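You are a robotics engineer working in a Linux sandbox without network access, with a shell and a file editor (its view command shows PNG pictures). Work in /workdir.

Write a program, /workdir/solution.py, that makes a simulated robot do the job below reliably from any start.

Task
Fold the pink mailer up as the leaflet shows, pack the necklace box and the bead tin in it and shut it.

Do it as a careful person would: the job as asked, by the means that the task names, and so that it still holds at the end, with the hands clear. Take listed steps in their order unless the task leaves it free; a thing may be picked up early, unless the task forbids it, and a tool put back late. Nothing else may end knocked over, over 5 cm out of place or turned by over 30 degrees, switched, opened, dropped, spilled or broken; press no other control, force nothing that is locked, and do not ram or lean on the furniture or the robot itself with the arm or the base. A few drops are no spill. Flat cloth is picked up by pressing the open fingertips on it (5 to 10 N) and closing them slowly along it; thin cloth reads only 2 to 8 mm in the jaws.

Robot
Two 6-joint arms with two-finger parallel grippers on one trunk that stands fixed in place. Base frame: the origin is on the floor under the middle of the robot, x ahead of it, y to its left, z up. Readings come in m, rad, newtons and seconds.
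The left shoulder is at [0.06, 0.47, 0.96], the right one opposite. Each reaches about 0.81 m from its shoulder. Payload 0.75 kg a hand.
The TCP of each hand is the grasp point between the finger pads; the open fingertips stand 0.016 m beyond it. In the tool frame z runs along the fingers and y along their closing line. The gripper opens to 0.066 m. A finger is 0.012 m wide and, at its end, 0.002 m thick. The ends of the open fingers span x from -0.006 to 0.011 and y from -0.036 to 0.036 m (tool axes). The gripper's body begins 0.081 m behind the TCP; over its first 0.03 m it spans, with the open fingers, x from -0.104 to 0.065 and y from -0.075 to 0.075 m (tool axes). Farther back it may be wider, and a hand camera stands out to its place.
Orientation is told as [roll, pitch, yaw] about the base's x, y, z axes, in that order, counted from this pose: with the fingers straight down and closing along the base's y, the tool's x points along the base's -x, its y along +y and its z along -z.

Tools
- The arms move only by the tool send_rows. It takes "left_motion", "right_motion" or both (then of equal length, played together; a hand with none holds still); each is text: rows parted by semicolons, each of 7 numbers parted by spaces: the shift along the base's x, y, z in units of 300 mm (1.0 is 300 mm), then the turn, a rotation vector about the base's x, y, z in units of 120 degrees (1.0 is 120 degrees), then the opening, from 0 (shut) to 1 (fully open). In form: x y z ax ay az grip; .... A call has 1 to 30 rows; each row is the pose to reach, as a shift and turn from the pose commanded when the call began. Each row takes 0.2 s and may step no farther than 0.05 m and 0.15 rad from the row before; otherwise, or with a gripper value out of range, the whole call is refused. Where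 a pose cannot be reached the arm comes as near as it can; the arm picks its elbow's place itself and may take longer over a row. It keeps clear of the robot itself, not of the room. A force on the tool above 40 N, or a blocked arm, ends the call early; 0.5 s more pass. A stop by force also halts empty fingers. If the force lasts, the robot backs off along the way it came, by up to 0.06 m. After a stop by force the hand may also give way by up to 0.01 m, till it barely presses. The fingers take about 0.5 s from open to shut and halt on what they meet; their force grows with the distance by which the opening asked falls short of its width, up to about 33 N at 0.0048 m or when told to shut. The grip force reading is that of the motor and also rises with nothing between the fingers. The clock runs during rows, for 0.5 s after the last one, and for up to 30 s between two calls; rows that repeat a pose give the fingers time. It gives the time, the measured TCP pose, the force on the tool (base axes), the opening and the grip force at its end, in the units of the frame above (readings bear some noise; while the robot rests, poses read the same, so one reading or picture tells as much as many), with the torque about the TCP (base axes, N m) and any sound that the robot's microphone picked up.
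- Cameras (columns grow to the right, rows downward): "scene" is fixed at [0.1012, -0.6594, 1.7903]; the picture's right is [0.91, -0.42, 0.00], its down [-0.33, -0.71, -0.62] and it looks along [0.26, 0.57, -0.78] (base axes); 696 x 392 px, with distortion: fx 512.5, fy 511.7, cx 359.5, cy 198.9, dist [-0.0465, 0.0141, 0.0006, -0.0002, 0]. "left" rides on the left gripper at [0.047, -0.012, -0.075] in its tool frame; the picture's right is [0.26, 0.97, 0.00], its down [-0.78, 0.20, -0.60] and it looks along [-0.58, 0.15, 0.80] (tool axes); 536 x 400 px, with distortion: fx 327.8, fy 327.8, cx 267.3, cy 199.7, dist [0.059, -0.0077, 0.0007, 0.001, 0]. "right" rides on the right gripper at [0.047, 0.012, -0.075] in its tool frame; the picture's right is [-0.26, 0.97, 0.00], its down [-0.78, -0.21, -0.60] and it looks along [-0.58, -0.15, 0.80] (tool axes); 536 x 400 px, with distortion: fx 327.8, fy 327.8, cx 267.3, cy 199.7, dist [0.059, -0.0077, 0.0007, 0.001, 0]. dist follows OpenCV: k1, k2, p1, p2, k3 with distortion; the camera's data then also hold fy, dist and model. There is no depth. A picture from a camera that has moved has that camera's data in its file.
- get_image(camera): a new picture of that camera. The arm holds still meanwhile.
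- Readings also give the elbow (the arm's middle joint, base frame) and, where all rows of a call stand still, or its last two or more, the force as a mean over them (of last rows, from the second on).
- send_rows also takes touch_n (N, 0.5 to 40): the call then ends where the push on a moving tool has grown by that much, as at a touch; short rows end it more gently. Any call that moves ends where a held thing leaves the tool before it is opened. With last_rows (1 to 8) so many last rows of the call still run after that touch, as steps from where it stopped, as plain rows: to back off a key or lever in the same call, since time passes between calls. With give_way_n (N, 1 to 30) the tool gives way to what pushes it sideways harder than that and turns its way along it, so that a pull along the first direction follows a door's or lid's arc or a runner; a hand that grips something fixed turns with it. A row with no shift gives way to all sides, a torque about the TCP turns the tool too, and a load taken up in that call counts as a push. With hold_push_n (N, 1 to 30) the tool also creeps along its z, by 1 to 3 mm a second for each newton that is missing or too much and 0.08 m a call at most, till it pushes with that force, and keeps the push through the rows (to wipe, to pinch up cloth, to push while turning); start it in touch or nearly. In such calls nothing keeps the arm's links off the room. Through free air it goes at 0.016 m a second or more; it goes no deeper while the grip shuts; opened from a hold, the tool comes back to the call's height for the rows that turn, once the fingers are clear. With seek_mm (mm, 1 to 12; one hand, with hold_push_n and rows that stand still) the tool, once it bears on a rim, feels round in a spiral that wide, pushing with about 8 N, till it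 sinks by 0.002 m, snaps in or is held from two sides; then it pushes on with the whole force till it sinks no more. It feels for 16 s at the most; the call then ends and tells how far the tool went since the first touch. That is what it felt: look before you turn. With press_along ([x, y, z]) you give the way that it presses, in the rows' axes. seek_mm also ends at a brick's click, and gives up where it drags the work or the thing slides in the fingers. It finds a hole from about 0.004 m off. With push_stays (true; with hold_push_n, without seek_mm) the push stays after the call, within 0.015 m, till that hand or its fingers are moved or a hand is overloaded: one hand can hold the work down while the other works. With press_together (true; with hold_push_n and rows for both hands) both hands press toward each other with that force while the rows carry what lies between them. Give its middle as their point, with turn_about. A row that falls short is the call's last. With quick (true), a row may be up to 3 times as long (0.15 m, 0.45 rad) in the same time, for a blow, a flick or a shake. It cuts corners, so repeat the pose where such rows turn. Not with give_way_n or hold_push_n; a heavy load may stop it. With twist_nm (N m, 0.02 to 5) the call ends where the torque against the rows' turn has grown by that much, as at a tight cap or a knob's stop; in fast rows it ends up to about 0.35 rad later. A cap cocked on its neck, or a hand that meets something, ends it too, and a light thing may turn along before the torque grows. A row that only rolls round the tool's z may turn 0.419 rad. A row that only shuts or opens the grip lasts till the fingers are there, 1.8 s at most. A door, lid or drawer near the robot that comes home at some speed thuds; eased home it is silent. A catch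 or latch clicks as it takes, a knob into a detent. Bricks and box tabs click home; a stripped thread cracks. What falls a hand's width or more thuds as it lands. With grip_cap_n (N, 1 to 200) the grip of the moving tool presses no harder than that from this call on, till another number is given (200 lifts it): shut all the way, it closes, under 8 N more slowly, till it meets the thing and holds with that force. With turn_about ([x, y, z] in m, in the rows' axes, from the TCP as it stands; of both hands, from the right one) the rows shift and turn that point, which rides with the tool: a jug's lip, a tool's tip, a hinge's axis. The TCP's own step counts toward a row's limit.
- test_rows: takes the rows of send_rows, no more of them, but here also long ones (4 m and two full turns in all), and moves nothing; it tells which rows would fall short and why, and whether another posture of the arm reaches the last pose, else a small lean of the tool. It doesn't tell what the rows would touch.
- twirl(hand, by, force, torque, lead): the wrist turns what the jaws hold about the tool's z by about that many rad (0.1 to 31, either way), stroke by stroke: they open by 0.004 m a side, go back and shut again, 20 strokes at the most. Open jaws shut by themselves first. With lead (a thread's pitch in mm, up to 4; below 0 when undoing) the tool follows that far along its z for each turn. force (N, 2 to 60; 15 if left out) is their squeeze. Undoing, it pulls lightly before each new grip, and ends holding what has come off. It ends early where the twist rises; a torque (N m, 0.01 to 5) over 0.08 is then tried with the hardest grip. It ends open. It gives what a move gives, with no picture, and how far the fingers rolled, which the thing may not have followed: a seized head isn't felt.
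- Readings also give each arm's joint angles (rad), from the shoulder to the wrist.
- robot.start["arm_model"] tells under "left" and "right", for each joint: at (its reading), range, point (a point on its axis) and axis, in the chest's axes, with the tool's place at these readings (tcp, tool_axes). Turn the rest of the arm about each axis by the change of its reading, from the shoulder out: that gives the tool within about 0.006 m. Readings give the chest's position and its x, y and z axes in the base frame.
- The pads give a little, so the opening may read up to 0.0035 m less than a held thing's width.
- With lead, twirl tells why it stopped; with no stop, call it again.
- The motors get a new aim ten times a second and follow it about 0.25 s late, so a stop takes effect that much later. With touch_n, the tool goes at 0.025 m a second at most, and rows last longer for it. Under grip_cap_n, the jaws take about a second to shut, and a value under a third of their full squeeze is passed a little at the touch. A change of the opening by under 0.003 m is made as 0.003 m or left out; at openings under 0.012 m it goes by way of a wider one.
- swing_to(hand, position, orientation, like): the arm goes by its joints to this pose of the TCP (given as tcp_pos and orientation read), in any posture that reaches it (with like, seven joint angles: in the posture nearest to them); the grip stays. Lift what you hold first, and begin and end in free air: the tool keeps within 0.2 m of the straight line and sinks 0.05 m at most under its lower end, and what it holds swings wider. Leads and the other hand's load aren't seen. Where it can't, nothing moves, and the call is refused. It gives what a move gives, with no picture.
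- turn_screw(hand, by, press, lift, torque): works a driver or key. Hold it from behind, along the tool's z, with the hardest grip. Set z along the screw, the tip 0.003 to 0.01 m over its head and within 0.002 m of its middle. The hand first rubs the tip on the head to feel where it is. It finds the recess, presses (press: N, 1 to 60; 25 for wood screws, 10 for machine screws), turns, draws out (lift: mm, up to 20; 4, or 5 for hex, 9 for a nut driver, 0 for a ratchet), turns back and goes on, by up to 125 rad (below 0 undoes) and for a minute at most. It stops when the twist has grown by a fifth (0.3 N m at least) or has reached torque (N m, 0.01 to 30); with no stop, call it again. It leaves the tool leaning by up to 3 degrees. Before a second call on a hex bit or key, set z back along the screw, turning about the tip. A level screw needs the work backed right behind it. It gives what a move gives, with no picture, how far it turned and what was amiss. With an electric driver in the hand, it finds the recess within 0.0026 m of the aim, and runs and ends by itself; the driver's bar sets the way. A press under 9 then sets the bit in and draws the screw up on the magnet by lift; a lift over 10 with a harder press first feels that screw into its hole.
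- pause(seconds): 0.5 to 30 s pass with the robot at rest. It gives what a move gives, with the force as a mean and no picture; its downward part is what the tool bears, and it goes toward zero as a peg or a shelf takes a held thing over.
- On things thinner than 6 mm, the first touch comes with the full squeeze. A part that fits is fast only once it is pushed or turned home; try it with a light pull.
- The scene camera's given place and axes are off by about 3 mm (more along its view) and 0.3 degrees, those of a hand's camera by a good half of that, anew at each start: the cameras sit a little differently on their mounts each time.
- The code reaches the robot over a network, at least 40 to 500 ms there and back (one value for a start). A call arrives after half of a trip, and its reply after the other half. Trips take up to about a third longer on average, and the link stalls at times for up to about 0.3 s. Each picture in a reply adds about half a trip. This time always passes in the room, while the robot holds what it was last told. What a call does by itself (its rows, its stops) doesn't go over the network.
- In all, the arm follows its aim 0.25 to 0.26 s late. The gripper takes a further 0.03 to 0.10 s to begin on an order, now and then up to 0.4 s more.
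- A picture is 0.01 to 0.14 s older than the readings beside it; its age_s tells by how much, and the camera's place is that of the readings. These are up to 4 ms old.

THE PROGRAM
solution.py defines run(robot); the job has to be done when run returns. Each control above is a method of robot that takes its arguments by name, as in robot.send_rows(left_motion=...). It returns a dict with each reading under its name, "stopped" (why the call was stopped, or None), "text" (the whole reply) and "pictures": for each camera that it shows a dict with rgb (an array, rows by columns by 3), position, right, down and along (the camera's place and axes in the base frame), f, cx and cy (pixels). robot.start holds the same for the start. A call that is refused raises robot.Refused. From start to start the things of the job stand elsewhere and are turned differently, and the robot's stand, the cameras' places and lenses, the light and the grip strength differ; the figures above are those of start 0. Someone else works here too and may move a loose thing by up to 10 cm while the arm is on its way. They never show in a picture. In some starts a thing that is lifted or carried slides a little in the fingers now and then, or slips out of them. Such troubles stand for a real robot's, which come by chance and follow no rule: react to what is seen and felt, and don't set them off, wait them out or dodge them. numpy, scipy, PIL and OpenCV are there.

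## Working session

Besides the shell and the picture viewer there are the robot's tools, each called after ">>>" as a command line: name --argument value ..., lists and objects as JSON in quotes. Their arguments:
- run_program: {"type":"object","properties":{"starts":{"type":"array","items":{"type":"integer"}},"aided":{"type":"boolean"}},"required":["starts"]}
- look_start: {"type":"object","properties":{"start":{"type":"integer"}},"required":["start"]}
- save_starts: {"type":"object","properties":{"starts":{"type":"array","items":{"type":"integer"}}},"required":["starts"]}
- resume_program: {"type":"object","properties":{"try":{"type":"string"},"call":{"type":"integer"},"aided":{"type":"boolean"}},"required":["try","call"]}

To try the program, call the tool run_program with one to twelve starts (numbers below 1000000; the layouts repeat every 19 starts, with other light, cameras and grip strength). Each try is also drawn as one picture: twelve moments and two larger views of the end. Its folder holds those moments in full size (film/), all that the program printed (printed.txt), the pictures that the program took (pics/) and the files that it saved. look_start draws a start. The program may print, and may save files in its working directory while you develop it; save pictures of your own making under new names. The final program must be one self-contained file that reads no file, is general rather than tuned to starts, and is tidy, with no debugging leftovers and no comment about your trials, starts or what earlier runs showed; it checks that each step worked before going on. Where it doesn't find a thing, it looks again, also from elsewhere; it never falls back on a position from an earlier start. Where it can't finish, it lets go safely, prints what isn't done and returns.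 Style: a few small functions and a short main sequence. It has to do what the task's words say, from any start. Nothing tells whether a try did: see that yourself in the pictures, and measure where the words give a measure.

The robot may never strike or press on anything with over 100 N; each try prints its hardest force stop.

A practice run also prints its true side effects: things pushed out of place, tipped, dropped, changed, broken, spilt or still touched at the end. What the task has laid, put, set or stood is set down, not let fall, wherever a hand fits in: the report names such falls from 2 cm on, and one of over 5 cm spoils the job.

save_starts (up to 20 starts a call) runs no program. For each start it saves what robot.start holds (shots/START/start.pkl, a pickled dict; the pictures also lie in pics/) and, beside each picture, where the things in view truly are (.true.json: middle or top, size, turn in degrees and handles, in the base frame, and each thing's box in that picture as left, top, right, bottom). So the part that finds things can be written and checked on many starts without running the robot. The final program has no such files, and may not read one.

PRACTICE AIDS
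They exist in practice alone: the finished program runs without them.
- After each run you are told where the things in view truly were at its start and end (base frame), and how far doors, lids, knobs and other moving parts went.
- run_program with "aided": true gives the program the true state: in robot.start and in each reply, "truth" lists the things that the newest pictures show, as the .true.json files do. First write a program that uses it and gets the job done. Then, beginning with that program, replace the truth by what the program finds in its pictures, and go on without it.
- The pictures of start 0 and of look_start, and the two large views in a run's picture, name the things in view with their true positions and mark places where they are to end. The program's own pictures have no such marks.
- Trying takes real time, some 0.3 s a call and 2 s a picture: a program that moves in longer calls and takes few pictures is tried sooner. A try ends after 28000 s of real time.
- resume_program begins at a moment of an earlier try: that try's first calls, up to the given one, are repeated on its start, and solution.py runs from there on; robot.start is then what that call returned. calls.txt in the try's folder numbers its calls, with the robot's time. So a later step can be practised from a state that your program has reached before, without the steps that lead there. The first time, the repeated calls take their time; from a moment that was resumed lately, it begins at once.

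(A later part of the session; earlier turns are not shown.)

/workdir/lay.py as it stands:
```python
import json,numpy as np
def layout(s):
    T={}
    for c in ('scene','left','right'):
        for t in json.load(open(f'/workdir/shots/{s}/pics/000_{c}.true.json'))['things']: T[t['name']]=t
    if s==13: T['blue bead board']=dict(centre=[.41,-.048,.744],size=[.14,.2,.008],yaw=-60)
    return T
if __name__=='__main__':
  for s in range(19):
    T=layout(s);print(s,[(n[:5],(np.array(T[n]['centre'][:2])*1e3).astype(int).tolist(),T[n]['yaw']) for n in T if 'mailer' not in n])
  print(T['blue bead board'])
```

```bash
cd /workdir; cat src/p4_bench.py src/p6_main.py
```

```text
# ------------------------------------------------------------------ what the robot knows

class Bench:
    """The two arms, and what is known of the mailer and the things on the table."""

    def __init__(self, robot):
        self.robot, self.random = robot, np.random.default_rng(0)
        self.left, self.right = Arm(robot, "left"), Arm(robot, "right")
        self.left.other, self.right.other = self.right, self.left
        self.arm = {LEFT: self.left, RIGHT: self.right}
        self.lens = robot.start["pictures"]
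        self.place, self.fold = np.array([380.0, 200.0, 0.0]), dict.fromkeys(CREASES, 0.0)
        self.things, self.locked, self.table_span = {}, set(), None
        self.trim, self.trim_cov = np.zeros(18), np.diag(np.tile(TRIM_SPREAD, 2) ** 2)

    @property
    def M(self):
        return on_table(*self.place)

    @property
    def state(self):
        return np.r_[self.place, list(self.fold.values())]

    def panel(self, name, fold=()):
        """The pose of a panel, if these creases had these angles."""
        return self.M @ panel_frames({**self.fold, **dict(fold)})[name]

    def obstacles(self, arm, skip=(), fold=(), above=-1):
        P = np.vstack([apply(self.M, mailer_points({**self.fold, **dict(fold)}, skip)), *arm.other.parts(),
                       *[thing_points(name, T) for name, T in self.things.items() if name not in skip]])
        return P[P[:, 2] > TABLE + above]

    def travel(self, arm, T, grip=None):
        """Takes a hand through free air to a pose."""
        for _ in range(2):
            way = arm.route(T, self.obstacles(arm))
            if arm.reach((way[0], grip, (0, 0, 0)), *way[1:], step=36, swing=7):
                return
        raise Unfinished(f"the {arm.name} hand cannot get to its work")

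    def approach(self, arm, T, grip, back=45):
        self.travel(arm, backed(T, back), grip)
        arm.reach(T)

    def arrive(self, arm, T, grip):
        """Takes a hand to the loose mailer, and tells whether that has stayed in its place meanwhile."""
        self.travel(arm, T, grip)
        place, fit = self.place, self.fit([View(arm)])
        fit.refine((12, 7, 4))
        found, _ = fit.evidence(fit.x, 2)
        if found.sum() < 0.5 * len(found) or np.abs(fit.x[:3] - place).max() > 10:
            self.look(arm)
            if np.abs(self.place - place).max() > 6:
                return False
            self.travel(arm, T, grip)
        return True

    def viewpoints(self, arm, target, distance, count=70):
        T = placed(LEANS, target, (5, -0.17 * distance, distance)) @ inv(arm.mount)
        T = T[slack(joints_for(arm.side, T)) > 0.3]
        T = T[clearance(T, self.obstacles(arm)[::2], JAWS) > 40]
        effort = np.linalg.norm(joints_for(arm.side, T) - arm.q_aim, axis=1)
        some = np.argsort(effort + 3 * self.random.random(len(T)))[:count]
        return T[some], effort[some]

    def best_view(self, arm, names, seen):
        """The pose from which the camera tells most about the mailer's place and these creases, beyond what was seen."""
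        def tells(camera):
            edges = edges_in_sight(inv(camera) @ poses, state, lens, open_sight(arm, lens, camera, JAWS), 0.3)
            J = slopes(inv(camera) @ nudged, edges, lens)
            return J.T @ J * 100

        state, lens, poses = self.state, self.lens[arm.name], panel_poses(self.state)
        wanted = [0, 1, 2] + [3 + CREASES.index(name) for name in names]
        nudged = np.array([panel_poses(state + 0.1 * np.eye(len(state))[k]) for k in wanted])
        middles = [apply(self.panel(name), PANEL_POINTS[name].mean(0)) for name in ["base", *names]]
        known, options = sum((tells(view.camera) for view in seen), np.eye(len(wanted))), []
        for distance in (260, 340) if len(seen) < 2 else (320, 400):
            for T, effort in zip(*self.viewpoints(arm, np.mean(middles, 0), distance)):
                camera = T @ arm.mount
                alike = sum(short(np.linalg.norm(camera[:3, 3] - view.camera[:3, 3]), 130) for view in seen)
                options.append((np.log(np.diag(inv(known + tells(camera)))).mean() + 0.12 * effort + alike / 100, T))
        if not options:
            raise Unfinished(f"the {arm.name} hand cannot get a view of the mailer")
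        return min(options, key=lambda option: option[0])[1]

    def look(self, arm, *names, views=2):
        """Measures the mailer's place and creases, above all the named ones, from as many sides as it takes."""
        seen = []
        for count in range(1, 7):
            self.travel(arm, self.best_view(arm, names, seen), 1)
            seen.append(View(arm))
            if count >= views and self.measure(seen[-3:], names if count < 3 else CREASES, 0.82 - 0.045 * count):
                return
        raise Unfinished("the mailer is not seen clearly")

    def fit(self, views, names=()):
        play = 3 if any(self.fold.values()) else 0.1
        spread = np.r_[60, 60, 20, [0.5 if name in self.locked else 20 if name in names else play for name in CREASES]]
        return Fit(views, self.state, spread, self.trim, self.trim_cov)

    def lock(self, names):
        """Notes that these creases are held square for good."""
        self.locked.update(names)
        self.fold.update(dict.fromkeys(self.locked, 90.0))

    def measure(self, views, names, bar):
        """Tells whether the views make the mailer's state sure. A surprise has to be borne out by one more."""
        fit, before = self.fit(views, names), self.state
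        if not fit.search(set(names) - self.locked, bar):
            return False
        self.adopt(fit)
        return (np.abs(self.state - before) < np.r_[30, 30, 10, [18] * len(CREASES)]).all()

    def calibrate(self, views):
        """Fits the flat blank while the arms' trims are still unknown, and tells whether that worked."""
        fit = self.fit(views)
        fit.align_views()
        fit.refine((20, 14, 10, 7, 5, 4, 3, 3))
        if fit.trusted():
            self.adopt(fit)
        return fit.trusted()

    def adopt(self, fit):
        self.place, self.fold = fit.x[:3], dict(zip(CREASES, fit.x[3:]))
        self.lock(())
        self.set_trim(fit.x[STATE:STATE + 18], fit.cov[STATE:STATE + 18, STATE:STATE + 18])

    def set_trim(self, trim, cov):
        self.trim, self.trim_cov = trim, cov + np.diag(np.tile(TRIM_SPREAD, 2) / 60) ** 2
        self.left.set_offset(trim[:6])
        self.right.set_offset(trim[9:15])

    def touched(self, arm, height):
        """Corrects the arm's trim by a touch, at which its contact point is known to be this high."""
        h, miss = np.zeros(18), TABLE + height - arm.tip()[2]
        h[9 * (arm.side < 0):][:6] = arm.jacobian(arm.q + arm.offset)[:, 2]
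        if abs(miss) < 5:
            gain = self.trim_cov @ h / (h @ self.trim_cov @ h + 0.7 ** 2)
            self.set_trim(self.trim + gain * miss, self.trim_cov - np.outer(gain, h @ self.trim_cov))

    def ground(self, xy):
        """The height of what lies on the table at this place."""
        for T, size in [(self.M, (123, 190, CARD)), *[(self.things[k], SIZE[k]) for k in self.things if k == BOARD]]:
            if (np.abs(apply(inv(T), (*xy, TABLE))[:2]) < np.array(size[:2]) / 2).all():
                return size[2]
        return 0

    def notice(self, view, name, centre, radius):
        """Tells whether the view shows the thing near that centre, and notes its pose."""
        eye, T = view.eye(self.trim[9:], np.zeros(6)), frame(p=(*centre, 0))
        for radius in (radius, 12):
            T, score = match_thing(view, eye, name, T[:2, 3], 0 if name == BOARD else self.ground(T[:2, 3]), radius)
        if score > 0.38:
            self.things[name] = T
        return score > 0.38

    def find(self, name, *centres):
        """Looks for a thing round these places with the right hand's camera, from ever other sides."""
        arm = self.right
        for attempt, centre in product(range(4), centres):
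            T, effort = self.viewpoints(arm, (*centre, TABLE + 25), 330 if name == BOARD or attempt % 2 else 260, 300)
            if len(T):
                steep = (T @ arm.mount)[:, 2, 2]
                self.travel(arm, T[(effort + 12 * steep + 2 * attempt * self.random.random(len(T))).argmin()], 1)
                if self.notice(View(arm), name, centre, 200 if name == BOARD else 150):
                    return
        raise Unfinished(f"the {name} is not to be seen")

    def where(self, name):
        return self.things[name][:2, 3]


def step_aside(w, arm):
    arm.contact = TIP
    w.travel(arm, frame(lean(-50 * arm.side, 15), (300, 100 + 330 * arm.side, 960)), 1)


def views_all_round(w):
    """Pictures of the blank from both hands, in postures that differ widely."""
    views = []
    for arm in (w.left, w.right):
        if views:
            step_aside(w, arm.other)
        for azimuth, tilt, roll in ((0, 5, 0), (-90, 30, 90), (-90, 30, -90), (-90, 35, 0), (-30, 25, 180)):
            T = w.viewpoints(arm, apply(w.M, (30, 60 * arm.side, 0)), 290, None)[0]
            wish = lean(azimuth * arm.side, tilt, roll)
            w.travel(arm, T[np.einsum("nij,ij->n", T[:, :3, :3], wish).argmax()], 1)
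            views.append(View(arm))
    return views


def survey(w):
    """Finds the blank, learns from it where the hands truly are, and finds the board with the things to pack."""
    for x, y in ((330, 220), (360, 150), (360, 300), (400, 220)):
        w.right.swing_to(frame(lean(40, 10), (310, -200, 1030)))
        w.left.swing_to(frame(lean(0, -15), (x, y, 1030)))
        if w.calibrate([View(w.left)]) and w.calibrate(views_all_round(w)):
            break
    else:
        raise Unfinished("the blank is not to be seen")
    reach = apply(w.M, mailer_points(w.fold))[:, 0]
    w.table_span = reach.min() + 15, reach.max() + 10
    w.find(BOARD, (380, -200), (450, -50), (350, -350))
    w.find(BOARD, w.where(BOARD))


# ------------------------------------------------------------------ the job

def fold_end_wall(w, end):
    def take_hold(attempt):
        if attempt:
            w.right.let_go()
        drag(w, {BACK: (320, 130, 0), FRONT: (422, 130, -3)}[end])
        hold_flat(w, spot)
        w.look(w.left, views=1)

    def held():
        return w.right.push.any() and np.linalg.norm(apply(inv(w.M), w.right.tip())[:2] - spot) < 25

    spot = (25 * end, -200)
    repeat("the blank is not held down", held, take_hold)
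    raise_end_wall(w, end)
    if end == BACK:
        w.right.let_go()


def fold_left_side(w):
    for end in (FRONT, BACK):
        fold_ear(w, end, LEFT)
    for end in (BACK, FRONT):
        square_wall(w, end)
    fold_side_wall(w, LEFT)
    pinch_wall(w, LEFT, 18, places=[(305, 110, 18)])
    w.right.let_go()


def fold_right_side(w):
    def come_closer():
        if w.place[1] > 150:
            carry(w, free_place(w, (302, 110, 17)))

    carry(w, free_place(w, (300, 130, 12), 15))
    for end in (FRONT, BACK):
        fold_ear(w, end, RIGHT)
    fold_side_wall(w, RIGHT, come_closer)


def pack_things(w):
    carry(w, free_place(w, (320, 85, 22)))
    w.left.let_go(0.45, 110)
    step_aside(w, w.left)
    w.look(w.right, views=1)
    for name in (BOX, TIN):
        pack(w, name)


def fold_lid_parts(w):
    pinch_wall(w, RIGHT, 42, [{"flap": angle} for angle in (0, 40, 80, 120)])
    w.look(w.left, "flap", "lid", "left_wing")
    fold_flap(w)
    fold_wing(w, LEFT)
    w.right.let_go(0.45)
    step_aside(w, w.right)
    pinch_wall(w, LEFT, 42)
    w.look(w.right, "right_wing", "lid")
    fold_wing(w, RIGHT)
    step_aside(w, w.right)
    w.left.let_go(0.45)


def close_up(w):
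    w.look(w.left, "lid", "flap")
    shut_lid(w)


STEPS = [("finding the things", survey),
         ("the back wall", lambda w: fold_end_wall(w, BACK)),
         ("the front wall", lambda w: fold_end_wall(w, FRONT)),
         ("the left side", fold_left_side),
         ("the right side", fold_right_side),
         ("packing", pack_things),
         ("the flap and the wings", fold_lid_parts),
         ("shutting the lid", close_up)]


def clear_hands(w):
    for arm in (w.right, w.left):
        if arm.grip < 0.3 or arm.push.any():
            arm.let_go(0.45)
        step_aside(w, arm)


def run(robot):
    w = Bench(robot)
    for k, (_, step) in enumerate(STEPS):
        try:
            step(w)
        except (Unfinished, robot.Refused) as trouble:
            print(f"Stopped: {trouble}. Not done: {', '.join(name for name, _ in STEPS[k:])}.")
            break
    else:
        print("The mailer is folded, packed and shut.")
    try:
        clear_hands(w)
    except (Unfinished, robot.Refused) as trouble:
        print(f"The hands are not clear: {trouble}.")
```

```bash
cd /workdir; sed -n 1,330p src/p5_work.py
```

```text
# ------------------------------------------------------------------ choosing how to move

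def poses_of(way):
    return np.array([point[0] if isinstance(point, tuple) else point for point in way])


def way_cost(arm, way, points, gap=0):
    T = poses_of(way)
    return strain(arm.side, T, points, gap).max() + 10 * (np.diff(joints_for(arm.side, T), axis=0) ** 2).sum()


def easiest(arm, make_way, options, points, gap=0, dislike=lambda *option: 0):
    """The option whose way suits the arm best and keeps clear of the points."""
    return min(options, key=lambda option: way_cost(arm, make_way(*option), points, gap) + dislike(*option))


def cheapest_chain(side, options, costs):
    """One pose out of each set, such that their costs and the joints' travel add up to least."""
    keep = [np.argsort(c)[:500] for c in costs]
    Q = [joints_for(side, T[k]) for T, k in zip(options, keep)]
    total, before = costs[0][keep[0]], []
    for a, b, c, k in zip(Q, Q[1:], costs[1:], keep[1:]):
        D = total[:, None] + 40 * ((a[:, None] - b) ** 2).sum(-1)
        before.append(D.argmin(0))
        total = D.min(0) + c[k]
    pick = [total.argmin()]
    for b in before[::-1]:
        pick.insert(0, b[pick[0]])
    return [T[k[i]] for T, k, i in zip(options, keep, pick)]


def astride(side, tilt, forwards, flip):
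    """Fingers that close across a side wall, pointing inwards by tilt and towards the lid by forwards."""
    return turn(ACROSS, -forwards) @ lean(-90 * side, tilt, 90 * flip)


def on_card(panel, at, towards, flip):
    """The tool pose that has a panel between the fingertips, which lie at `at` and point along `towards` on the blank."""
    z, y = unit([*towards, 0]), -flip * UP
    return panel @ placed(np.array([np.cross(y, z), y, z]).T, (*at, CARD / 2), TIP)


def slant(degrees, end, side):
    """The direction on the blank in from one side, slanting in from one end."""
    return -np.array([end * np.sin(np.radians(degrees)), side * np.cos(np.radians(degrees))])


def repeat(what, done, act, tries=4):
    """Acts until it is seen to be done."""
    for attempt in range(tries):
        if done():
            return
        act(attempt)
    if not done():
        raise Unfinished(what)


# ------------------------------------------------------------------ holding and moving the mailer

def has_room(w, place, outline, margin=15):
    """Whether the mailer would lie on the table there, well clear of the board."""
    P, (near, far) = apply(on_table(*place), outline), w.table_span
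    to_board = (np.abs(apply(inv(w.things[BOARD]), P)) - np.array(SIZE[BOARD]) / 2)[:, :2].max(1).min()
    return to_board > margin and place[0] > near and P[:, 0].max() < far + 15 - margin


def footprint(w, reach_out=0):
    P = mailer_points(w.fold)
    P = P[P[:, 2] < 45][::2]
    return np.vstack([P, P[P[:, 1] < P[:, 1].min() + 5] - reach_out * ACROSS])


def free_place(w, wish, reach_out=0):
    """The place nearest the wish where the mailer has room, and as much more as a finger needs on its right."""
    outline = footprint(w, reach_out)
    for offset in sorted(product(range(-30, 61, 10), range(0, 240, 10), range(-12, 13, 4)),
                         key=lambda d: np.abs(d) @ (1, 1, 15) + 2 * short(d[0], 0)):
        if has_room(w, np.add(wish, offset), outline):
            return np.add(wish, offset).astype(float)
    raise Unfinished("there is no room for the mailer")


def lies_at(w, place):
    return (np.abs(w.place - place) < (13, 30, 4)).all() and has_room(w, w.place, footprint(w), 4)


def press_on(w, arm, T, grip, force):
    """Sets the fingertips on the flat card and presses it to the table, unless it has been moved."""
    arm.contact = TIP
    if w.arrive(arm, shifted(T, 60 * UP), 1):
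        arm.reach((shifted(T, 10 * UP), grip), within=2, step=15)
        arm.go(shifted(T, -1 * UP), step=3)
        arm.bear(force)
        w.touched(arm, CARD + 5 * abs(T[2, 0]))


def hold_flat(w, spot):
    def way(azimuth, tilt):
        return [w.M @ placed(lean(azimuth, tilt), (*spot, z), TIP) for z in (0, 35)]

    option = easiest(w.right, way, product((75, 90, 105), (30, 36)), w.obstacles(w.right, above=15), JAWS)
    press_on(w, w.right, way(*option)[0], 0.9, 18)


def strokes(w, at, pulls):
    """Drawn along by one point, the mailer swings in behind it like a trailer. Gives where each straight pull leaves it."""
    P = mailer_points(w.fold)
    centre = P.mean(0) * (1, 1, 0)
    spread = 1.4 * np.linalg.norm(P[P[:, 2] < 10] - centre, axis=1).mean()
    (cx, cy, _), (x, y, _) = apply(w.M, [centre, (*at, 0)])
    drawbar, pulls = complex(x - cx, y - cy), pulls @ (1, 1j)
    before = np.angle(drawbar * pulls.conj())
    after = 2 * np.arctan(np.tan(before / 2) * np.exp(-np.abs(pulls * drawbar) / (spread ** 2 + abs(drawbar) ** 2)))
    yaw = w.place[2] + np.degrees(after - before)
    origin = complex(x, y) + pulls - complex(*at) * np.exp(1j * np.radians(yaw))
    return np.c_[origin.real, origin.imag, yaw], np.abs(np.sin(after) / (np.sin(before) + 1e-9))


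def best_stroke(w, place):
    """Where to set the left fingertips, and where to draw them, to bring the mailer nearest a place."""
    arm, outline, points, options = w.left, footprint(w), w.obstacles(w.left, above=15), []
    spots = list(product((-40, -15, 10, 35), (-70, -35, 0, 35, 70, 130, 205)))
    if w.fold["back"] < 10:
        spots += product((60, 85, 150, 200), (-60, 0, 60))
    pulls = lattice((-240, -240), (240, 240), 60)
    for at in spots:
        ends, unsteady = strokes(w, at, pulls)
        cost = np.abs(ends - place) @ (1, 0.5, 8) + 8 * unsteady
        for k in [k for k in np.argsort(cost)[:40] if has_room(w, ends[k], outline)][:1]:
            for azimuth, tilt in ((-90, 20), (-60, 20), (-75, 32)):
                A = w.M @ placed(lean(azimuth, tilt), (*at, 0), TIP)
                B = on_table(*ends[k]) @ inv(w.M) @ A
                options.append((cost[k] + strain(LEFT, A, points) + strain(LEFT, B, STAND_EDGE), A, B, ends[k]))
    if not options:
        raise Unfinished("there is no room to move the mailer")
    return min(options, key=lambda option: option[0])[1:]


def drag(w, wish):
    """Slides the blank to a place with the left hand's fingertips."""
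    def slide(_):
        start, end, result = best_stroke(w, place)
        press_on(w, arm, start, 0, 11)
        if arm.push.any():
            arm.go((arm.aim, None, 4 * unit(end[:3, 3] - start[:3, 3]) - 11 * UP), end @ inv(start) @ arm.aim, step=8)
            arm.go((shifted(arm.aim, 8 * UP), None, (0, 0, 0)), shifted(arm.aim, 50 * UP))
            w.place = result
            w.look(arm, views=1)

    arm, place = w.left, free_place(w, wish)
    repeat("the blank is not moved to its work place", lambda: lies_at(w, place), slide, 8)


def holds_wall(arm):
    return arm.push.any() and 6 < arm.gap < 12


def pinch_wall(w, side, height, folds=({},), places=()):
    """Holds the mailer by a finished side wall, with room for the folds and places that are to come."""
    def way(u, forwards, flip):
        T = w.M @ placed(astride(side, 0, forwards, flip), (u, 95 * side, height), TIP)
        return [shifted(T, (85 - height) * UP), T]

    def dislike(u, forwards, flip):
        held = inv(w.M) @ way(u, forwards, flip)[1]
        return forwards / 30 + sum(strain(side, on_table(*place) @ held, STAND_EDGE) for place in places)

    def pinch(_):
        if arm.push.any():
            arm.let_go(0.45)
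            w.look(arm)
        own = [part(kind, side) for kind in ("outer", "top", "inner", "front_ear", "back_ear")]
        points = np.vstack([w.obstacles(arm, own, fold, 25) for fold in folds])
        options = product((5, -5, -15, -25), (16, 20, 24, 32, 40, 50, 58), (1, -1))
        above, low = way(*easiest(arm, way, options, points, 30, dislike))
        if w.arrive(arm, above, 1):
            arm.set_grip(0.45)
            arm.reach(low, step=12)
            arm.set_grip(0)
            arm.bear(8)

    arm = w.arm[side]
    arm.contact = TIP
    repeat("the side wall is not gripped", lambda: holds_wall(arm), pinch)


def carry(w, place):
    """Slides the mailer to a place with the left hand, which holds it by its wall."""
    arm = w.left
    for _ in range(3):
        step_aside(w, w.right)
        pinch_wall(w, LEFT, 18, places=[place])
        held = inv(w.M) @ arm.aim
        arm.go((arm.aim, None, (0, 0, 0)))
        arm.reach(*[on_table(*p) @ held for p in np.linspace(w.place, place, 9)[1:]], step=12, swing=3)
        arm.bear(6)
        w.place = place
        w.look(w.right)
        if holds_wall(arm) and (np.abs(w.place - place) < (25, 25, 10)).all():
            return
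        arm.let_go(0.45)
        w.look(arm)
    raise Unfinished("the mailer is not moved to its work place")


# ------------------------------------------------------------------ front and back walls

def edge_height(w, name, edge):
    return apply(panel_frames(w.fold)[name], (*edge, 0))[2]


def pry(w, arm, name, edge, lifted):
    """Lifts a flat panel with one fingertip against its edge: a little by friction, then ever more from underneath."""
    def tip_at(p, tilt, flip):
        return w.M @ placed(astride(side, tilt, 0, flip), p, fingertip(flip))

    def lifting(share, tilt, flip):
        F = panel_frames({k: share * angle for k, angle in lifted.items()})[name]
        return tip_at(apply(F, edge) + floor * UP, tilt, flip), None, -6 * (w.M @ F)[:3, :3] @ out

    out, edge, floor = np.array([*PANELS[name][1], 0]), np.array([*edge, 0]), 0
    side = out[1]
    flip, = easiest(arm, lambda flip: [lifting(0, 10, flip), lifting(1, 20, flip)], [(1,), (-1,)], w.obstacles(arm, lifted, above=5), JAWS)
    arm.contact = fingertip(flip)
    w.travel(arm, tip_at(edge + 8 * out + 35 * UP, 10, flip), 1)
    for peak, tilt in ((0.13, 10), (0.5, 10), (1, 20)):
        arm.reach((tip_at(edge + 8 * out + 8 * UP, tilt, flip), None, (0, 0, 0)), within=1.5, step=5)
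        arm.go(tip_at(edge + 6 * out - 3 * UP, tilt, flip), step=3)
        floor = arm.tip()[2] - TABLE
        flat, _, push = lifting(0, tilt, flip)
        arm.go((shifted(flat, -3 * UP), None, push), step=2)
        arm.go(shifted(flat, 4 * UP), step=0.5)
        arc = [lifting(share, tilt, flip) for share in np.linspace(0.1, peak, 5)]
        arm.go(*arc, step=3)
        arm.wait(3)
        arm.go(*arc[::-1], shifted(flat, 4 * UP), step=3)
    arm.go((tip_at(edge + 12 * out + 8 * UP, 20, flip), None, (0, 0, 0)), step=8)
    w.fold.update({k: 0.6 * short(12, angle) for k, angle in lifted.items()})
    w.look(arm, *lifted, views=1)


def grip_from_under(w, arm, name, edge, handle, flip):
    """Slides the lower fingertip under a lifted edge and closes the jaws at the handle pose."""
    def way(swivel):
        R = turn(UP, swivel) @ (inv(w.M) @ handle())[:3, :3]
        return [w.M @ placed(R, (edge[0], edge[1] + side * v, z), fingertip(flip)) for v, z in ((14, 30), (10, low), (-14, low))]

    side, low = np.sign(edge[1]), np.clip(0.35 * edge_height(w, name, edge), 4, 8)
    outside, near, under = way(*easiest(arm, way, product((0, -9, 9, -18, 18)), w.obstacles(arm, [name], above=5), JAWS,
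                                        lambda swivel: abs(swivel) / 6))
    arm.contact = fingertip(flip)
    w.travel(arm, outside, 1)
    arm.reach(near)
    arm.go(under, step=5)
    arm.contact = TIP
    arm.go((handle(), 0.15), step=4)


def raise_end_wall(w, end):
    """Folds the front or back wall far over by its left ear, so that it springs back to upright."""
    def handle(wall_angle=0, ear_angle=45):
        return on_card(w.panel(ear, {wall: wall_angle, ear: ear_angle}), (102 * end, 126), slant(35, end, LEFT), -end)

    def fold_over(attempt):
        if w.fold[wall] < 15:
            repeat(f"the {wall} wall's ear is not lifted", lambda: w.fold[ear] > 9,
                   lambda _: pry(w, arm, ear, (82 * end, 152), {ear: 42}), 4)
            grip_from_under(w, arm, ear, (98 * end, 152), handle, -end)
        else:
            w.approach(arm, handle(w.fold[wall], w.fold[ear]), 0.6)
        arm.set_grip(0)
        if arm.gap > 1:
            swing = [(25, 30), (50, 17), (75, 3), (100, -8), (120, -15), (138, -30)]
            for angles in [a for a in swing if a[0] > w.fold[wall]]:
                arm.go(handle(*angles), step=10)
                arm.learn_lag()
            arm.go((handle(146, -42), None, -6 * UP), (handle(152, -52), None, -10 * UP), (handle(156, -56), None, -14 * UP), step=2)
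            arm.wait(14)
            arm.go((handle(138, -30), None, (0, 0, 0)), handle(115, -10), handle(96, 0), handle(94, 30), step=10)
            w.fold.update({wall: 88, ear: 0, ear_of(end, RIGHT): -12})
        arm.let_go(0.7, 60)
        w.look(arm, wall, ear, ear_of(end, RIGHT))

    arm, wall, ear = w.left, WALL[end], ear_of(end, LEFT)
    repeat(f"the {wall} wall is not raised", lambda: w.fold[wall] > 72, fold_over, 3)


def sweep_ear(w, end, side):
    """Draws an ear that has sprung outwards over the flat side wall: one finger holds that down, the other closes."""
    arm, ear = w.arm[side], ear_of(end, side)
    R = max((lean(-90 * side, 40, roll) for roll in (6, -6)), key=lambda R: R[0, 1] * R[2, 1] * end)
    anchor = -np.sign(R[0, 1]) * end
    u = max(15, end * apply(panel_frames(w.fold)[ear], (106 * end, 152 * side, 0))[0] - 56) * end
    arm.contact = fingertip(anchor)
    way = [w.M @ placed(R, (u, v * side, z), arm.contact) for v, z in ((180, 35), (165, 20), (132, 12), (132, 1))]
    w.travel(arm, way[0], 1)
    arm.reach(way[1])
    arm.go(way[2], step=10)
    arm.go(way[3], step=3)
    arm.bear(5)
    arm.go(*[(arm.aim @ frame(p=anchor * JAWS / 2 * (1 - grip) * ACROSS), grip) for grip in np.linspace(0.91, 0.27, 8)])
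    arm.go((shifted(arm.aim, 8 * UP), 0.5, (0, 0, 0)), shifted(arm.aim, 40 * side * w.M[:3, 1] + 60 * UP))
    w.fold[ear] = 10.0
    w.look(arm, ear, WALL[end], views=1)


def ear_way(w, arm, end, side, first, last):
    """Poses in which the shut fingertips push on the ear's outer face: low at first, lest the wall tips in and jams it."""
    ear, options, costs = ear_of(end, side), [], []
    face = panel_points(ear, 5, 0)
    round_lid = [apply(w.panel(name), PANEL_POINTS[name][::3] + depth * UP) for name in ("lid", part("wing", side)) for depth in (6, -40, -90)]
    points = np.vstack([w.obstacles(arm, [ear], above=20), *round_lid])
    for angle in np.linspace(first, last, 17):
        E, R = w.panel(ear, {ear: angle}), w.M[:3, :3] @ LEANS
        normal, u, v = E[:3, 2], np.interp(angle, (20, 95), (80, 101)), np.interp(angle, (60, 100), (140, 136))
        T = placed(R[R[:, :, 2] @ normal > -0.1], apply(E, (u * end, v * side, 0)), TIP)
        room = slack(joints_for(arm.side, T))
        T = T[room > min(0.05, room.max() - 0.2)]
        for _ in range(6):
            T[:, :3, 3] -= np.outer(short(finger_room(T, apply(E, face[face[:, 0] * end > u - 9])), 1), normal)
        options.append(T)
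        costs.append(strain(arm.side, T, points[np.linalg.norm(points - T[0, :3, 3], axis=1) < 260]) + 2 * (1 - T[:, :3, 2] @ normal))
    return cheapest_chain(arm.side, options, costs)


def fold_ear(w, end, side):
    """Pushes an ear far in, so that it springs back to stand along the side. A back ear takes two pushes, round the wing."""
    def push(_):
```

```bash
cd /workdir; sed -n 331,650p src/p5_work.py; cat dry.py
```

```text
        repeat(f"the {ear} is not drawn in", lambda: w.fold[ear] > 0, lambda _: sweep_ear(w, end, side))
        arm.contact = TIP
        peak = 100 if end == BACK and w.fold[ear] < 30 else 157 if w.fold[ear] < 65 else 163
        way = ear_way(w, arm, end, side, w.fold[ear] - 16, peak)
        w.approach(arm, way[0], 0)
        arm.go(*way[1:9], step=8)
        arm.learn_lag()
        arm.go(*way[9:], step=8)
        arm.wait(12)
        arm.go(*way[-2:5:-1], backed(way[6], 50), step=10)
        w.fold[ear] = 0.55 * peak
        w.look(arm, ear, WALL[end], *[part("wing", side)] * (end == BACK))

    arm, ear = w.arm[side], ear_of(end, side)
    repeat(f"the {ear} is not folded in", lambda: w.fold[ear] > 82, push, 5)


def square_wall(w, end):
    """Pulls the front or back wall upright by its folded left ear."""
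    def on_ear(angle):
        forwards = 27 + end * np.interp(angle, (w.fold[wall], 96), (-6, 6))
        at = apply(panel_frames({wall: angle, ear: 90})[ear], (94.5 * end, 130, CARD / 2))
        return w.M @ placed(astride(LEFT, 0, forwards, 1), at, TIP)

    def pull(_):
        arm.contact = TIP
        w.approach(arm, on_ear(w.fold[wall]), 0.6)
        arm.set_grip(0)
        arm.go(on_ear(96), step=4)
        arm.go(on_ear(90))
        arm.let_go(0.6, 50)
        w.fold[wall] = 88.0
        w.look(arm, wall, ear)

    arm, wall, ear = w.left, WALL[end], ear_of(end, LEFT)
    repeat(f"the {wall} wall is not upright", lambda: w.fold[wall] > 84, pull)


# ------------------------------------------------------------------ side walls

def raise_side(w, side):
    """Takes the flat strip of a side wall by its edge and swings it up, as far as the arm reaches."""
    def handle(outer_angle, bend, degrees, flip):
        return on_card(w.panel(inner, strip_fold(side, outer_angle, bend / 2)), (0, 211 * side), slant(degrees, FRONT, side), flip)

    def way(peak, first_bend, *grasp):
        return [handle(angle, np.interp(angle, (0, 55), (first_bend, 6)), *grasp) for angle in np.linspace(0, peak, 7)]

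    arm, (outer, top, inner) = w.arm[side], strip_fold(side, 0, 0)
    repeat("a side wall is not lifted", lambda: edge_height(w, inner, (0, 229 * side)) > 12,
           lambda _: pry(w, arm, inner, (0, 229 * side), strip_fold(side, 26, 12)), 4)
    option = easiest(arm, way, product((85, 74, 64), (45, 55), (0, 12, 24, 36), (1, -1)), w.obstacles(arm, [outer, top, inner], above=5),
                     dislike=lambda peak, first_bend, degrees, flip: (first_bend + degrees / 2 - peak) / 4)
    grip_from_under(w, arm, inner, (0, 229 * side), lambda: way(*option)[0], option[-1])
    arm.set_grip(0)
    if arm.gap > 1:
        poses = way(*option)
        arm.go(*poses[1:], step=10)
        arm.wait(7)
        arm.go(poses[-2], poses[-3], step=10)
        w.fold.update(strip_fold(side, 0.6 * option[0], 10))
    arm.let_go(0.7, 60)
    w.look(arm, outer, top, inner, views=1)


def roll_way(w, side, curled, forwards, flip):
    """One fingertip pushes the strip upright and rolls it in; the other comes down outside, and they close, rising.

    A strip that is curled already is pushed upright by the outer fingertip.
    """
    def behind(outer, top, v=210, kind="inner"):
        return apply(panel_frames(strip_fold(side, outer, top))[part(kind, side)], (0, v * side, 0))[1:] * (side, 1)

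    # each key: v and z of the inner fingertip, tilt, share of the lean towards the lid, gap
    if curled:
        keys = [(*behind(outer, 0, 150, "outer") + (out, 0) + JAWS * turn(UP, -tilt)[:2, 0] * -1, tilt, share, JAWS)
                for outer, out, tilt, share in ((35, 45, 50, 0), (35, 20, 50, 0), (35, 0, 50, 0.1), (50, 0, 44, 0.3), (65, 0, 34, 0.6),
                                                (80, 0, 22, 1), (90, 0, 13, 1))]
    else:
        keys = [(245, 60, 38, 0, 0), (205, 48, 38, 0, 0)] + [(*behind(outer, top), *rest) for outer, top, *rest in (
            (20, 25, 38, 0.15, 0), (45, 25, 32, 0.4, 15), (68, 27, 25, 0.65, 40), (88, 32, 16, 1, JAWS), (90, 42, 10, 1, JAWS))]
    keys += [(*behind(90, top), tilt, 1, gap) for top, tilt, gap in ((50, 8, 60), (58, 5, 55), (66, 2, 48), (72, 0, 42))]
    keys += [(101 - gap, z, 0, 1, gap) for gap, z in ((41, 20), (38, 6), (30, 7), (22, 9), (11, 12))]
    return [(w.M @ placed(astride(side, tilt, share * forwards, flip), (0, v * side, z), fingertip(-flip, gap)), gap / JAWS)
            for v, z, tilt, share, gap in keys]


def seat_tabs(w, side, forwards, flip):
    """Slides down the shut wall with a light pinch, which draws the inner wall's tabs into their slots."""
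    arm = w.arm[side]
    high, low = [w.M @ placed(astride(side, 0, forwards, flip), (0, 95 * side, z), TIP) for z in (23, 13)]
    for force in (11, 14, 17):
        if not arm.clicks:
            arm.set_grip(0.23)
            arm.go(high, step=5)
            arm.set_grip(0, grip_cap_n=force)
            arm.go((low, None, -1.5 * force * UP), step=1.5)
            arm.go((low, None, (0, 0, 0)))


def roll_in(w, side, curled):
    """Rolls the raised strip in over the ears and locks it."""
    arm, strip = w.arm[side], strip_fold(side, 90, 90)
    arm.contact = TIP
    points = w.obstacles(arm, [*strip, ear_of(BACK, side), ear_of(FRONT, side)], above=70)
    option = easiest(arm, lambda *option: roll_way(w, side, curled, *option), product((24, 28, 34, 40), (1, -1)), points, 30)
    way = roll_way(w, side, curled, *option)
    w.travel(arm, *way[0])
    for first, last, step in ((1, 5, 8), (5, 7, 8), (7, 13, 4)):
        arm.go(*way[first:last], step=step)
        arm.learn_lag()
    arm.go(*way[13:], (way[-1][0], 0), step=2)
    arm.wait(8)
    seat_tabs(w, side, *option)
    arm.let_go(0.45, 95)
    w.fold.update(strip)
    w.look(arm, *strip)


def press_top(w, side, force):
    """Lays the flank of the shut fingers on the wall's top and presses it level."""
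    def way(u, forwards, flip):
        return [w.M @ placed(astride(side, 30, forwards, flip), (u, 83 * side, z), TIP) for z in (90, 68, 54)]

    arm = w.arm[side]
    arm.contact = TIP
    points = w.obstacles(arm, list(strip_fold(side, 0, 0)), above=70)
    above, near, low = way(*easiest(arm, way, product((0, -15), (0, 15, 30), (1, -1)), points))
    w.travel(arm, above, 0)
    arm.reach(near)
    arm.go(low, step=3)
    arm.bear(force)
    arm.wait(4)
    arm.let_go(by=40)


def fold_side_wall(w, side, once_raised=lambda: None):
    def lock(_):
        roll_in(w, side, w.fold[top] + w.fold[inner] > 60)
        if w.fold[outer] > 80:
            press_top(w, side, 20)

    arm, (outer, top, inner), name = w.arm[side], strip_fold(side, 0, 0), HAND_NAME[side]
    arm.clicks = 0
    repeat(f"the {name} wall is not raised", lambda: w.fold[outer] > 26, lambda _: raise_side(w, side))
    once_raised()
    repeat(f"the {name} wall's tabs have not clicked", lambda: arm.clicks, lock)
    w.lock([outer, top, inner, *WALL.values(), ear_of(BACK, side), ear_of(FRONT, side)])


# ------------------------------------------------------------------ packing

SPOT = {BOX: (5, -29), TIN: (10, 33)}


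def is_packed(w, name):
    a, b, _ = SIZE[name]
    return (np.abs(apply(inv(w.M), w.things[name][:3, 3])[:2]) < (64 - a / 2, 90 - b / 2)).all()


def pack_once(w, name):
    def way(grasp_turn, spot_turn, tilt, roll):
        grasp = placed(lean(0, tilt, roll), (2, 0, 6), TIP)
        A, B = w.things[name] @ frame(turn(UP, grasp_turn)) @ grasp, w.M @ frame(turn(UP, spot_turn), (*SPOT[name], CARD)) @ grasp
        return [A, *[shifted(blend(A, B, t), 80 * UP) for t in np.linspace(0, 1, 6)], B]

    def plan():
        turns = ((0, 180), (0,)) if name == BOX else (range(0, 360, 30), (-30, 0, 20, 40))
        return way(*easiest(arm, way, product(*turns, (14, 20, 26, 32), (0, 180)), w.obstacles(arm, [name, BOARD], above=15), 58,
                            lambda grasp_turn, spot_turn, tilt, roll: tilt / 20))

    arm = w.right
    arm.contact = TIP
    w.travel(arm, shifted(plan()[0], 55 * UP), 1)
    if not w.notice(View(arm), name, w.where(name), 25):
        return
    grasp, *across, spot = plan()
    w.travel(arm, shifted(grasp, 25 * UP))
    arm.reach(grasp)
    arm.set_grip(0, grip_cap_n=12)
    if arm.gap > 40:
        arm.reach(*across)
    if arm.gap > 40:
        arm.reach(shifted(spot, 15 * UP), step=10)
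        arm.go(shifted(spot, -2 * UP), step=4)
        w.things[name] = spot @ inv(grasp) @ w.things[name]
    arm.set_grip(min(1, (arm.gap + 8) / JAWS), grip_cap_n=200)
    arm.go(shifted(arm.aim, 80 * UP), step=10)


def pack(w, name):
    def attempt(_):
        pack_once(w, name)
        w.look(w.right, views=1)
        w.find(name, w.where(name), (w.where(BOARD) + w.place[:2]) / 2, w.where(BOARD))

    w.find(name, w.where(BOARD))
    repeat(f"the {name} is not packed", lambda: is_packed(w, name), attempt, 5)


# ------------------------------------------------------------------ flap, wings and lid

def swing_by_grip(w, arm, name, make_pose, options, peak, skip):
    """Grips a panel of the upright lid and swings it about its crease."""
    def way(*option):
        return [make_pose(angle, *option) for angle in np.linspace(w.fold[name], peak, 11)]

    arm.contact = TIP
    poses = way(*easiest(arm, lambda *option: way(*option)[::2], options, w.obstacles(arm, skip, above=20)))
    w.approach(arm, poses[0], 0.6, 60)
    arm.set_grip(0)
    if arm.gap > 1:
        arm.go(*poses[1:])
        arm.wait(10)
        arm.go(*poses[-2:5:-1])
        w.fold[name] += 0.6 * (peak - w.fold[name])
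    arm.let_go(0.5, 65)


def fold_flap(w):
    def on_flap(angle, degrees, flip):
        return on_card(w.panel("flap", {"flap": angle, "lid": w.fold["lid"] - 4}), (278, 68), slant(degrees, BACK, LEFT), flip)

    def bend(_):
        swing_by_grip(w, w.left, "flap", on_flap, product((0, 15, 30), (1, -1)), 145, ["flap", "lid", "left_wing"])
        w.fold["left_wing"] = -12.0
        w.look(w.left, "flap", "lid", "left_wing")

    repeat("the flap is not folded", lambda: w.fold["flap"] > 70, bend, 3)


def crimp_way(w, side, peak, tilt, roll):
    """One finger sweeps the wing round while the other passes behind the lid; at the end they squeeze the fold."""
    way = []
    for angle in np.linspace(w.fold[part("wing", side)] - 18, peak, 13):
        c, s = np.cos(np.radians(angle)), np.sin(np.radians(angle))
        ahead = 30 * s + np.interp(angle, (0, 90, 150), (-6, 0, 3))
        behind = min(ahead, np.interp(angle, (120, peak), (-8, 0)))
        at = apply(w.panel("lid"), (157, side * (86.7 + 30 * c + 2 * s), (ahead + behind) / 2))
        way.append((placed(w.M[:3, :3] @ lean(-90 * side, tilt, roll), at, TIP), (ahead - behind) / JAWS))
    return way


def fold_wing(w, side):
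    """Twists a wing clear over the side wall, with the lid held back, then crimps it far over."""
    def on_wing(angle, u, degrees, flip):
        lid = np.interp(angle - w.fold[wing], (0, 15), (w.fold["lid"], -6))
        return on_card(w.panel(wing, {wing: angle, "lid": lid}), (u, 121 * side), slant(degrees, BACK, side), flip)

    def twist(_):
        swing_by_grip(w, arm, wing, on_wing, product((175, 195), (10, 25, 40, 55), (1, -1)), 70, [wing])
        w.look(arm, wing, "lid", views=1)

    def crimp(attempt):
        repeat(f"the {wing} is not turned in", lambda: w.fold[wing] > 28, twist, 3)
        option = easiest(arm, lambda *option: crimp_way(w, side, 155, *option)[::4], product((45, 55, 65, 75), (0, 180)),
                         w.obstacles(arm, [wing, "lid"], above=20), 30, lambda tilt, roll: -tilt / 3)
        way = crimp_way(w, side, 155 + 4 * attempt, *option)
        w.approach(arm, *way[0])
        for k in range(1, len(way), 4):
            arm.go(*way[k:k + 4], step=6)
            arm.learn_lag()
        arm.wait(10)
        arm.go(*way[-2:4:-1], backed(way[5][0], 60), step=10)
        w.fold[wing] = 90.0
        w.look(arm, wing, "lid", "flap")

    arm, wing = w.arm[side], part("wing", side)
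    repeat(f"the {wing} is not folded", lambda: w.fold[wing] > 83, crimp, 3)


def wedge_way(w, flip):
    """The jaws sit astride the fold between lid and flap, close it to a wedge and take it down into the box."""
    way, lid, flap = [], w.fold["lid"], w.fold["flap"]
    keys = [(lid, angle, 28) for angle in np.linspace(flap, 120, 5)]
    for lid, flap, depth in keys + [(angle, 120, np.interp(angle, (60, 78), (28, 23))) for angle in np.linspace(lid, 78, 9)[1:]]:
        fold = {"back": 90, "lid": lid, "flap": flap}
        a, ridge = apply(w.panel("lid", fold), [(244 - depth, 0, 0), (244, 0, 0)])
        b = apply(w.panel("flap", fold), (244 + depth, 0, 0))
        y, z = flip * unit(b - a), unit((a + b) / 2 - ridge)
        way.append((placed(np.array([np.cross(y, z), y, z]).T, (a + b) / 2, TIP), min(1, np.linalg.norm(b - a) / JAWS)))
    return way


def on_lid(w, flip, angle, tilt, gap):
    """One fingertip on the lid near its front, the other ahead of the box."""
    R = max((lean(0, tilt, roll) for roll in (90, -90)), key=lambda R: -flip * R[0, 1])
    at = apply(w.panel("lid", {"back": 90, "lid": angle}), (216, 0, 0))
    return placed(w.M[:3, :3] @ R, at, fingertip(-flip, gap)), gap / JAWS


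def shut_lid(w):
    def shut(_):
        flip, = easiest(arm, lambda flip: wedge_way(w, flip), [(1,), (-1,)], w.obstacles(arm, ["flap", "lid", "left_wing", "right_wing"], above=20))
        if w.fold["lid"] < 66:
            way = wedge_way(w, flip)
            if not w.arrive(arm, backed(way[0][0], 50), 1):
                return
            arm.reach(way[0][0])
            arm.go(*way, step=8)
            arm.go(*[on_lid(w, flip, *key) for key in ((78, 32, 36), (79, 22, 46), (80, 15, 58))], step=4, swing=3)
        else:
            w.approach(arm, *on_lid(w, flip, w.fold["lid"] - 5, 15, 60))
        arm.go(*[on_lid(w, flip, angle, 15, 60) for angle in (85, 90, 94)], step=4)
        arm.go((arm.aim, None, -8 * UP))
        arm.wait(12)
        arm.let_go()
        w.fold.update(lid=90.0, flap=90.0)
        w.look(arm, "lid", "flap")

    arm = w.left
    arm.contact = TIP
    repeat("the lid is not shut", lambda: w.fold["lid"] > 86, shut)
"""Dry run on an ideal robot: finds bugs, unreachable poses and near misses."""
import sys,os,pickle,inspect,time,traceback
import main as m
from main import *
from lay import layout
np.set_printoptions(precision=1,suppress=True,linewidth=220)
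def stack(): return [f.function for f in inspect.stack(0)]
class Fake:
    Refused=KeyError
    def __init__(s,d):
        s.start=d;s.st={k:v for k,v in d.items() if k!='pictures'};s.n=0;s.t=0;s.warn={};s.sent={}
    def put(s,name,T,grip):
        side=1 if name=='left' else -1;q=joints_for(side,T);q=q+sag(q)-getattr(s.w,name).load;T=forward(side,q)
        s.st.update({name+'_tcp_pos':T[:3,3]/1e3,name+'_orientation':Rotation.from_matrix(T[:3,:3]@DOWN_TOOL).as_euler('xyz'),name+'_joint angles':np.insert(q,2,0),name+'_elbow':(shoulder(side)+rot(-side*q[0]*UP)@rot(q[1]*ACROSS)@UPPER_ARM)/1e3})
        if grip is not None:
            S=stack();g=grip*66
            if grip==0: g=50 if 'pack_once' in S else 8.5 if 'pinch_wall' in S or 'carry' in S else 2
            s.st[name+'_finger_gap']=g/1e3
    def reply(s,text=''): s.n+=1;return {**s.st,'stopped':None,'text':text}
    def note(s,what,v):
        S=[f for f in stack() if f in m.__dict__ and f not in('run','repeat') or f in('travel','look')][::-1];k=(what,'/'.join(S[1:4]));s.warn[k]=min(s.warn.get(k,99),round(float(v),2))
    def swing_to(s,hand,position,orientation,like):
        T=s.sent[hand]=frame(Rotation.from_euler('xyz',orientation).as_matrix()@DOWN_TOOL,np.array(position)*1e3);s.put(hand,T,None);return s.reply()
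    def send_rows(s,**k):
        name='left' if 'left_motion' in k else 'right';A=s.sent[name];a=getattr(s.w,name);Ts=[]
        for row in k[name+'_motion'].split(';'):
            x=np.array(row.split(),float);Ts.append(frame(rot(x[3:6]*np.radians(120))@A[:3,:3],A[:3,3]+x[:3]*300));s.t+=.2
        s.t+=.8;s.sent[name]=Ts[-1];Ts=np.array(Ts);q=joints_for(a.side,Ts)
        if slack(q).min()<0: s.note(name[0]+' slack q%d'%np.minimum(q-Q_LOW,Q_HIGH-q).min(0).argmin(),slack(q).min())
        b=body_room(Ts,np.vstack(a.other.parts())).min()
        if b<4: s.note(name[0]+' body',b)
        if 'travel' in stack():
            b=min(clearance(Ts,s.w.obstacles(a),a.gap).min(),99)
            if b<5: s.note(name[0]+' travel',b)
        s.put(name,Ts[-1],x[6]);return s.reply('click' if 'roll_in' in stack() else '')
    def pause(s,seconds): s.t+=seconds;return s.reply()
    def get_image(s,camera):
        a=getattr(s.w,camera);C=a.read@a.mount
        return {**s.reply(),'pictures':{camera:{**s.start['pictures'][camera],'position':C[:3,3]/1e3,'right':C[:3,0],'down':C[:3,1],'along':C[:3,2]}}}
if os.environ.get('V'):
    ez=m.easiest
    def easiest(arm,make_way,options,points,gap=0,dislike=lambda *o:0):
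        o=ez(arm,make_way,options,points,gap,dislike);T=poses_of(make_way(*o))
        print('  ',[f for f in stack() if f in m.__dict__][1],arm.name,o,'cost %.0f+%.0f slack %.2f body %.0f stand %.0f finger %.0f'%(way_cost(arm,make_way(*o),points,gap),dislike(*o),slack(joints_for(arm.side,T)).min(),body_room(T,points).min(),body_room(T,STAND_EDGE).min(),finger_room(T,points,gap).min()));return o
    m.easiest=easiest
def dry(s):
    d=pickle.load(open(f'/workdir/shots/{s}/start.pkl','rb'));L=layout(s);r=Fake(d);w=r.w=Bench(r)
    P=lambda t,z:on_table(t['centre'][0]*1e3,t['centre'][1]*1e3,t['yaw']+90,z);T={BOX:P(L[BOX],8),TIN:P(L[TIN],8)};T[BOARD]=on_table(*(.61*T[BOX][:2,3]+.39*T[TIN][:2,3]),L[TIN]['yaw']+90)
    def measure(w,views,names=(),*a,**k):
        if 'survey' in stack(): t=L['pink mailer'];w.place=np.array([t['centre'][0]*1e3,t['centre'][1]*1e3,t['yaw']+90])
        if 'raise_end_wall' in stack() and w.fold['front']>80: w.fold.update(front=82,left_front_ear=-20)
        w.fold={k:np.float64(v) for k,v in w.fold.items()};return True
    Bench.touched=lambda *a:0
    def notice(w,v,name,*a): w.things.setdefault(name,T[name]);return True
    Bench.measure,Bench.calibrate,Bench.notice=measure,measure,notice;t=time.time();res='ok';places=[]
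    try:
        for name,f in STEPS: f(w);places.append(w.place.round().astype(int).tolist())
        clear_hands(w)
    except Unfinished as e: res=f'FAIL {name} {e}'
    print(s,res,r.n,f't{r.t:.0f} cpu{time.time()-t:.0f}',*places[1:6]);print('   ',*[f'{k[0]} {k[1]} {v};' for k,v in r.warn.items()],flush=True)
for s in (map(int,sys.argv[1:]) if sys.argv[1:] else range(19)): dry(s)
```

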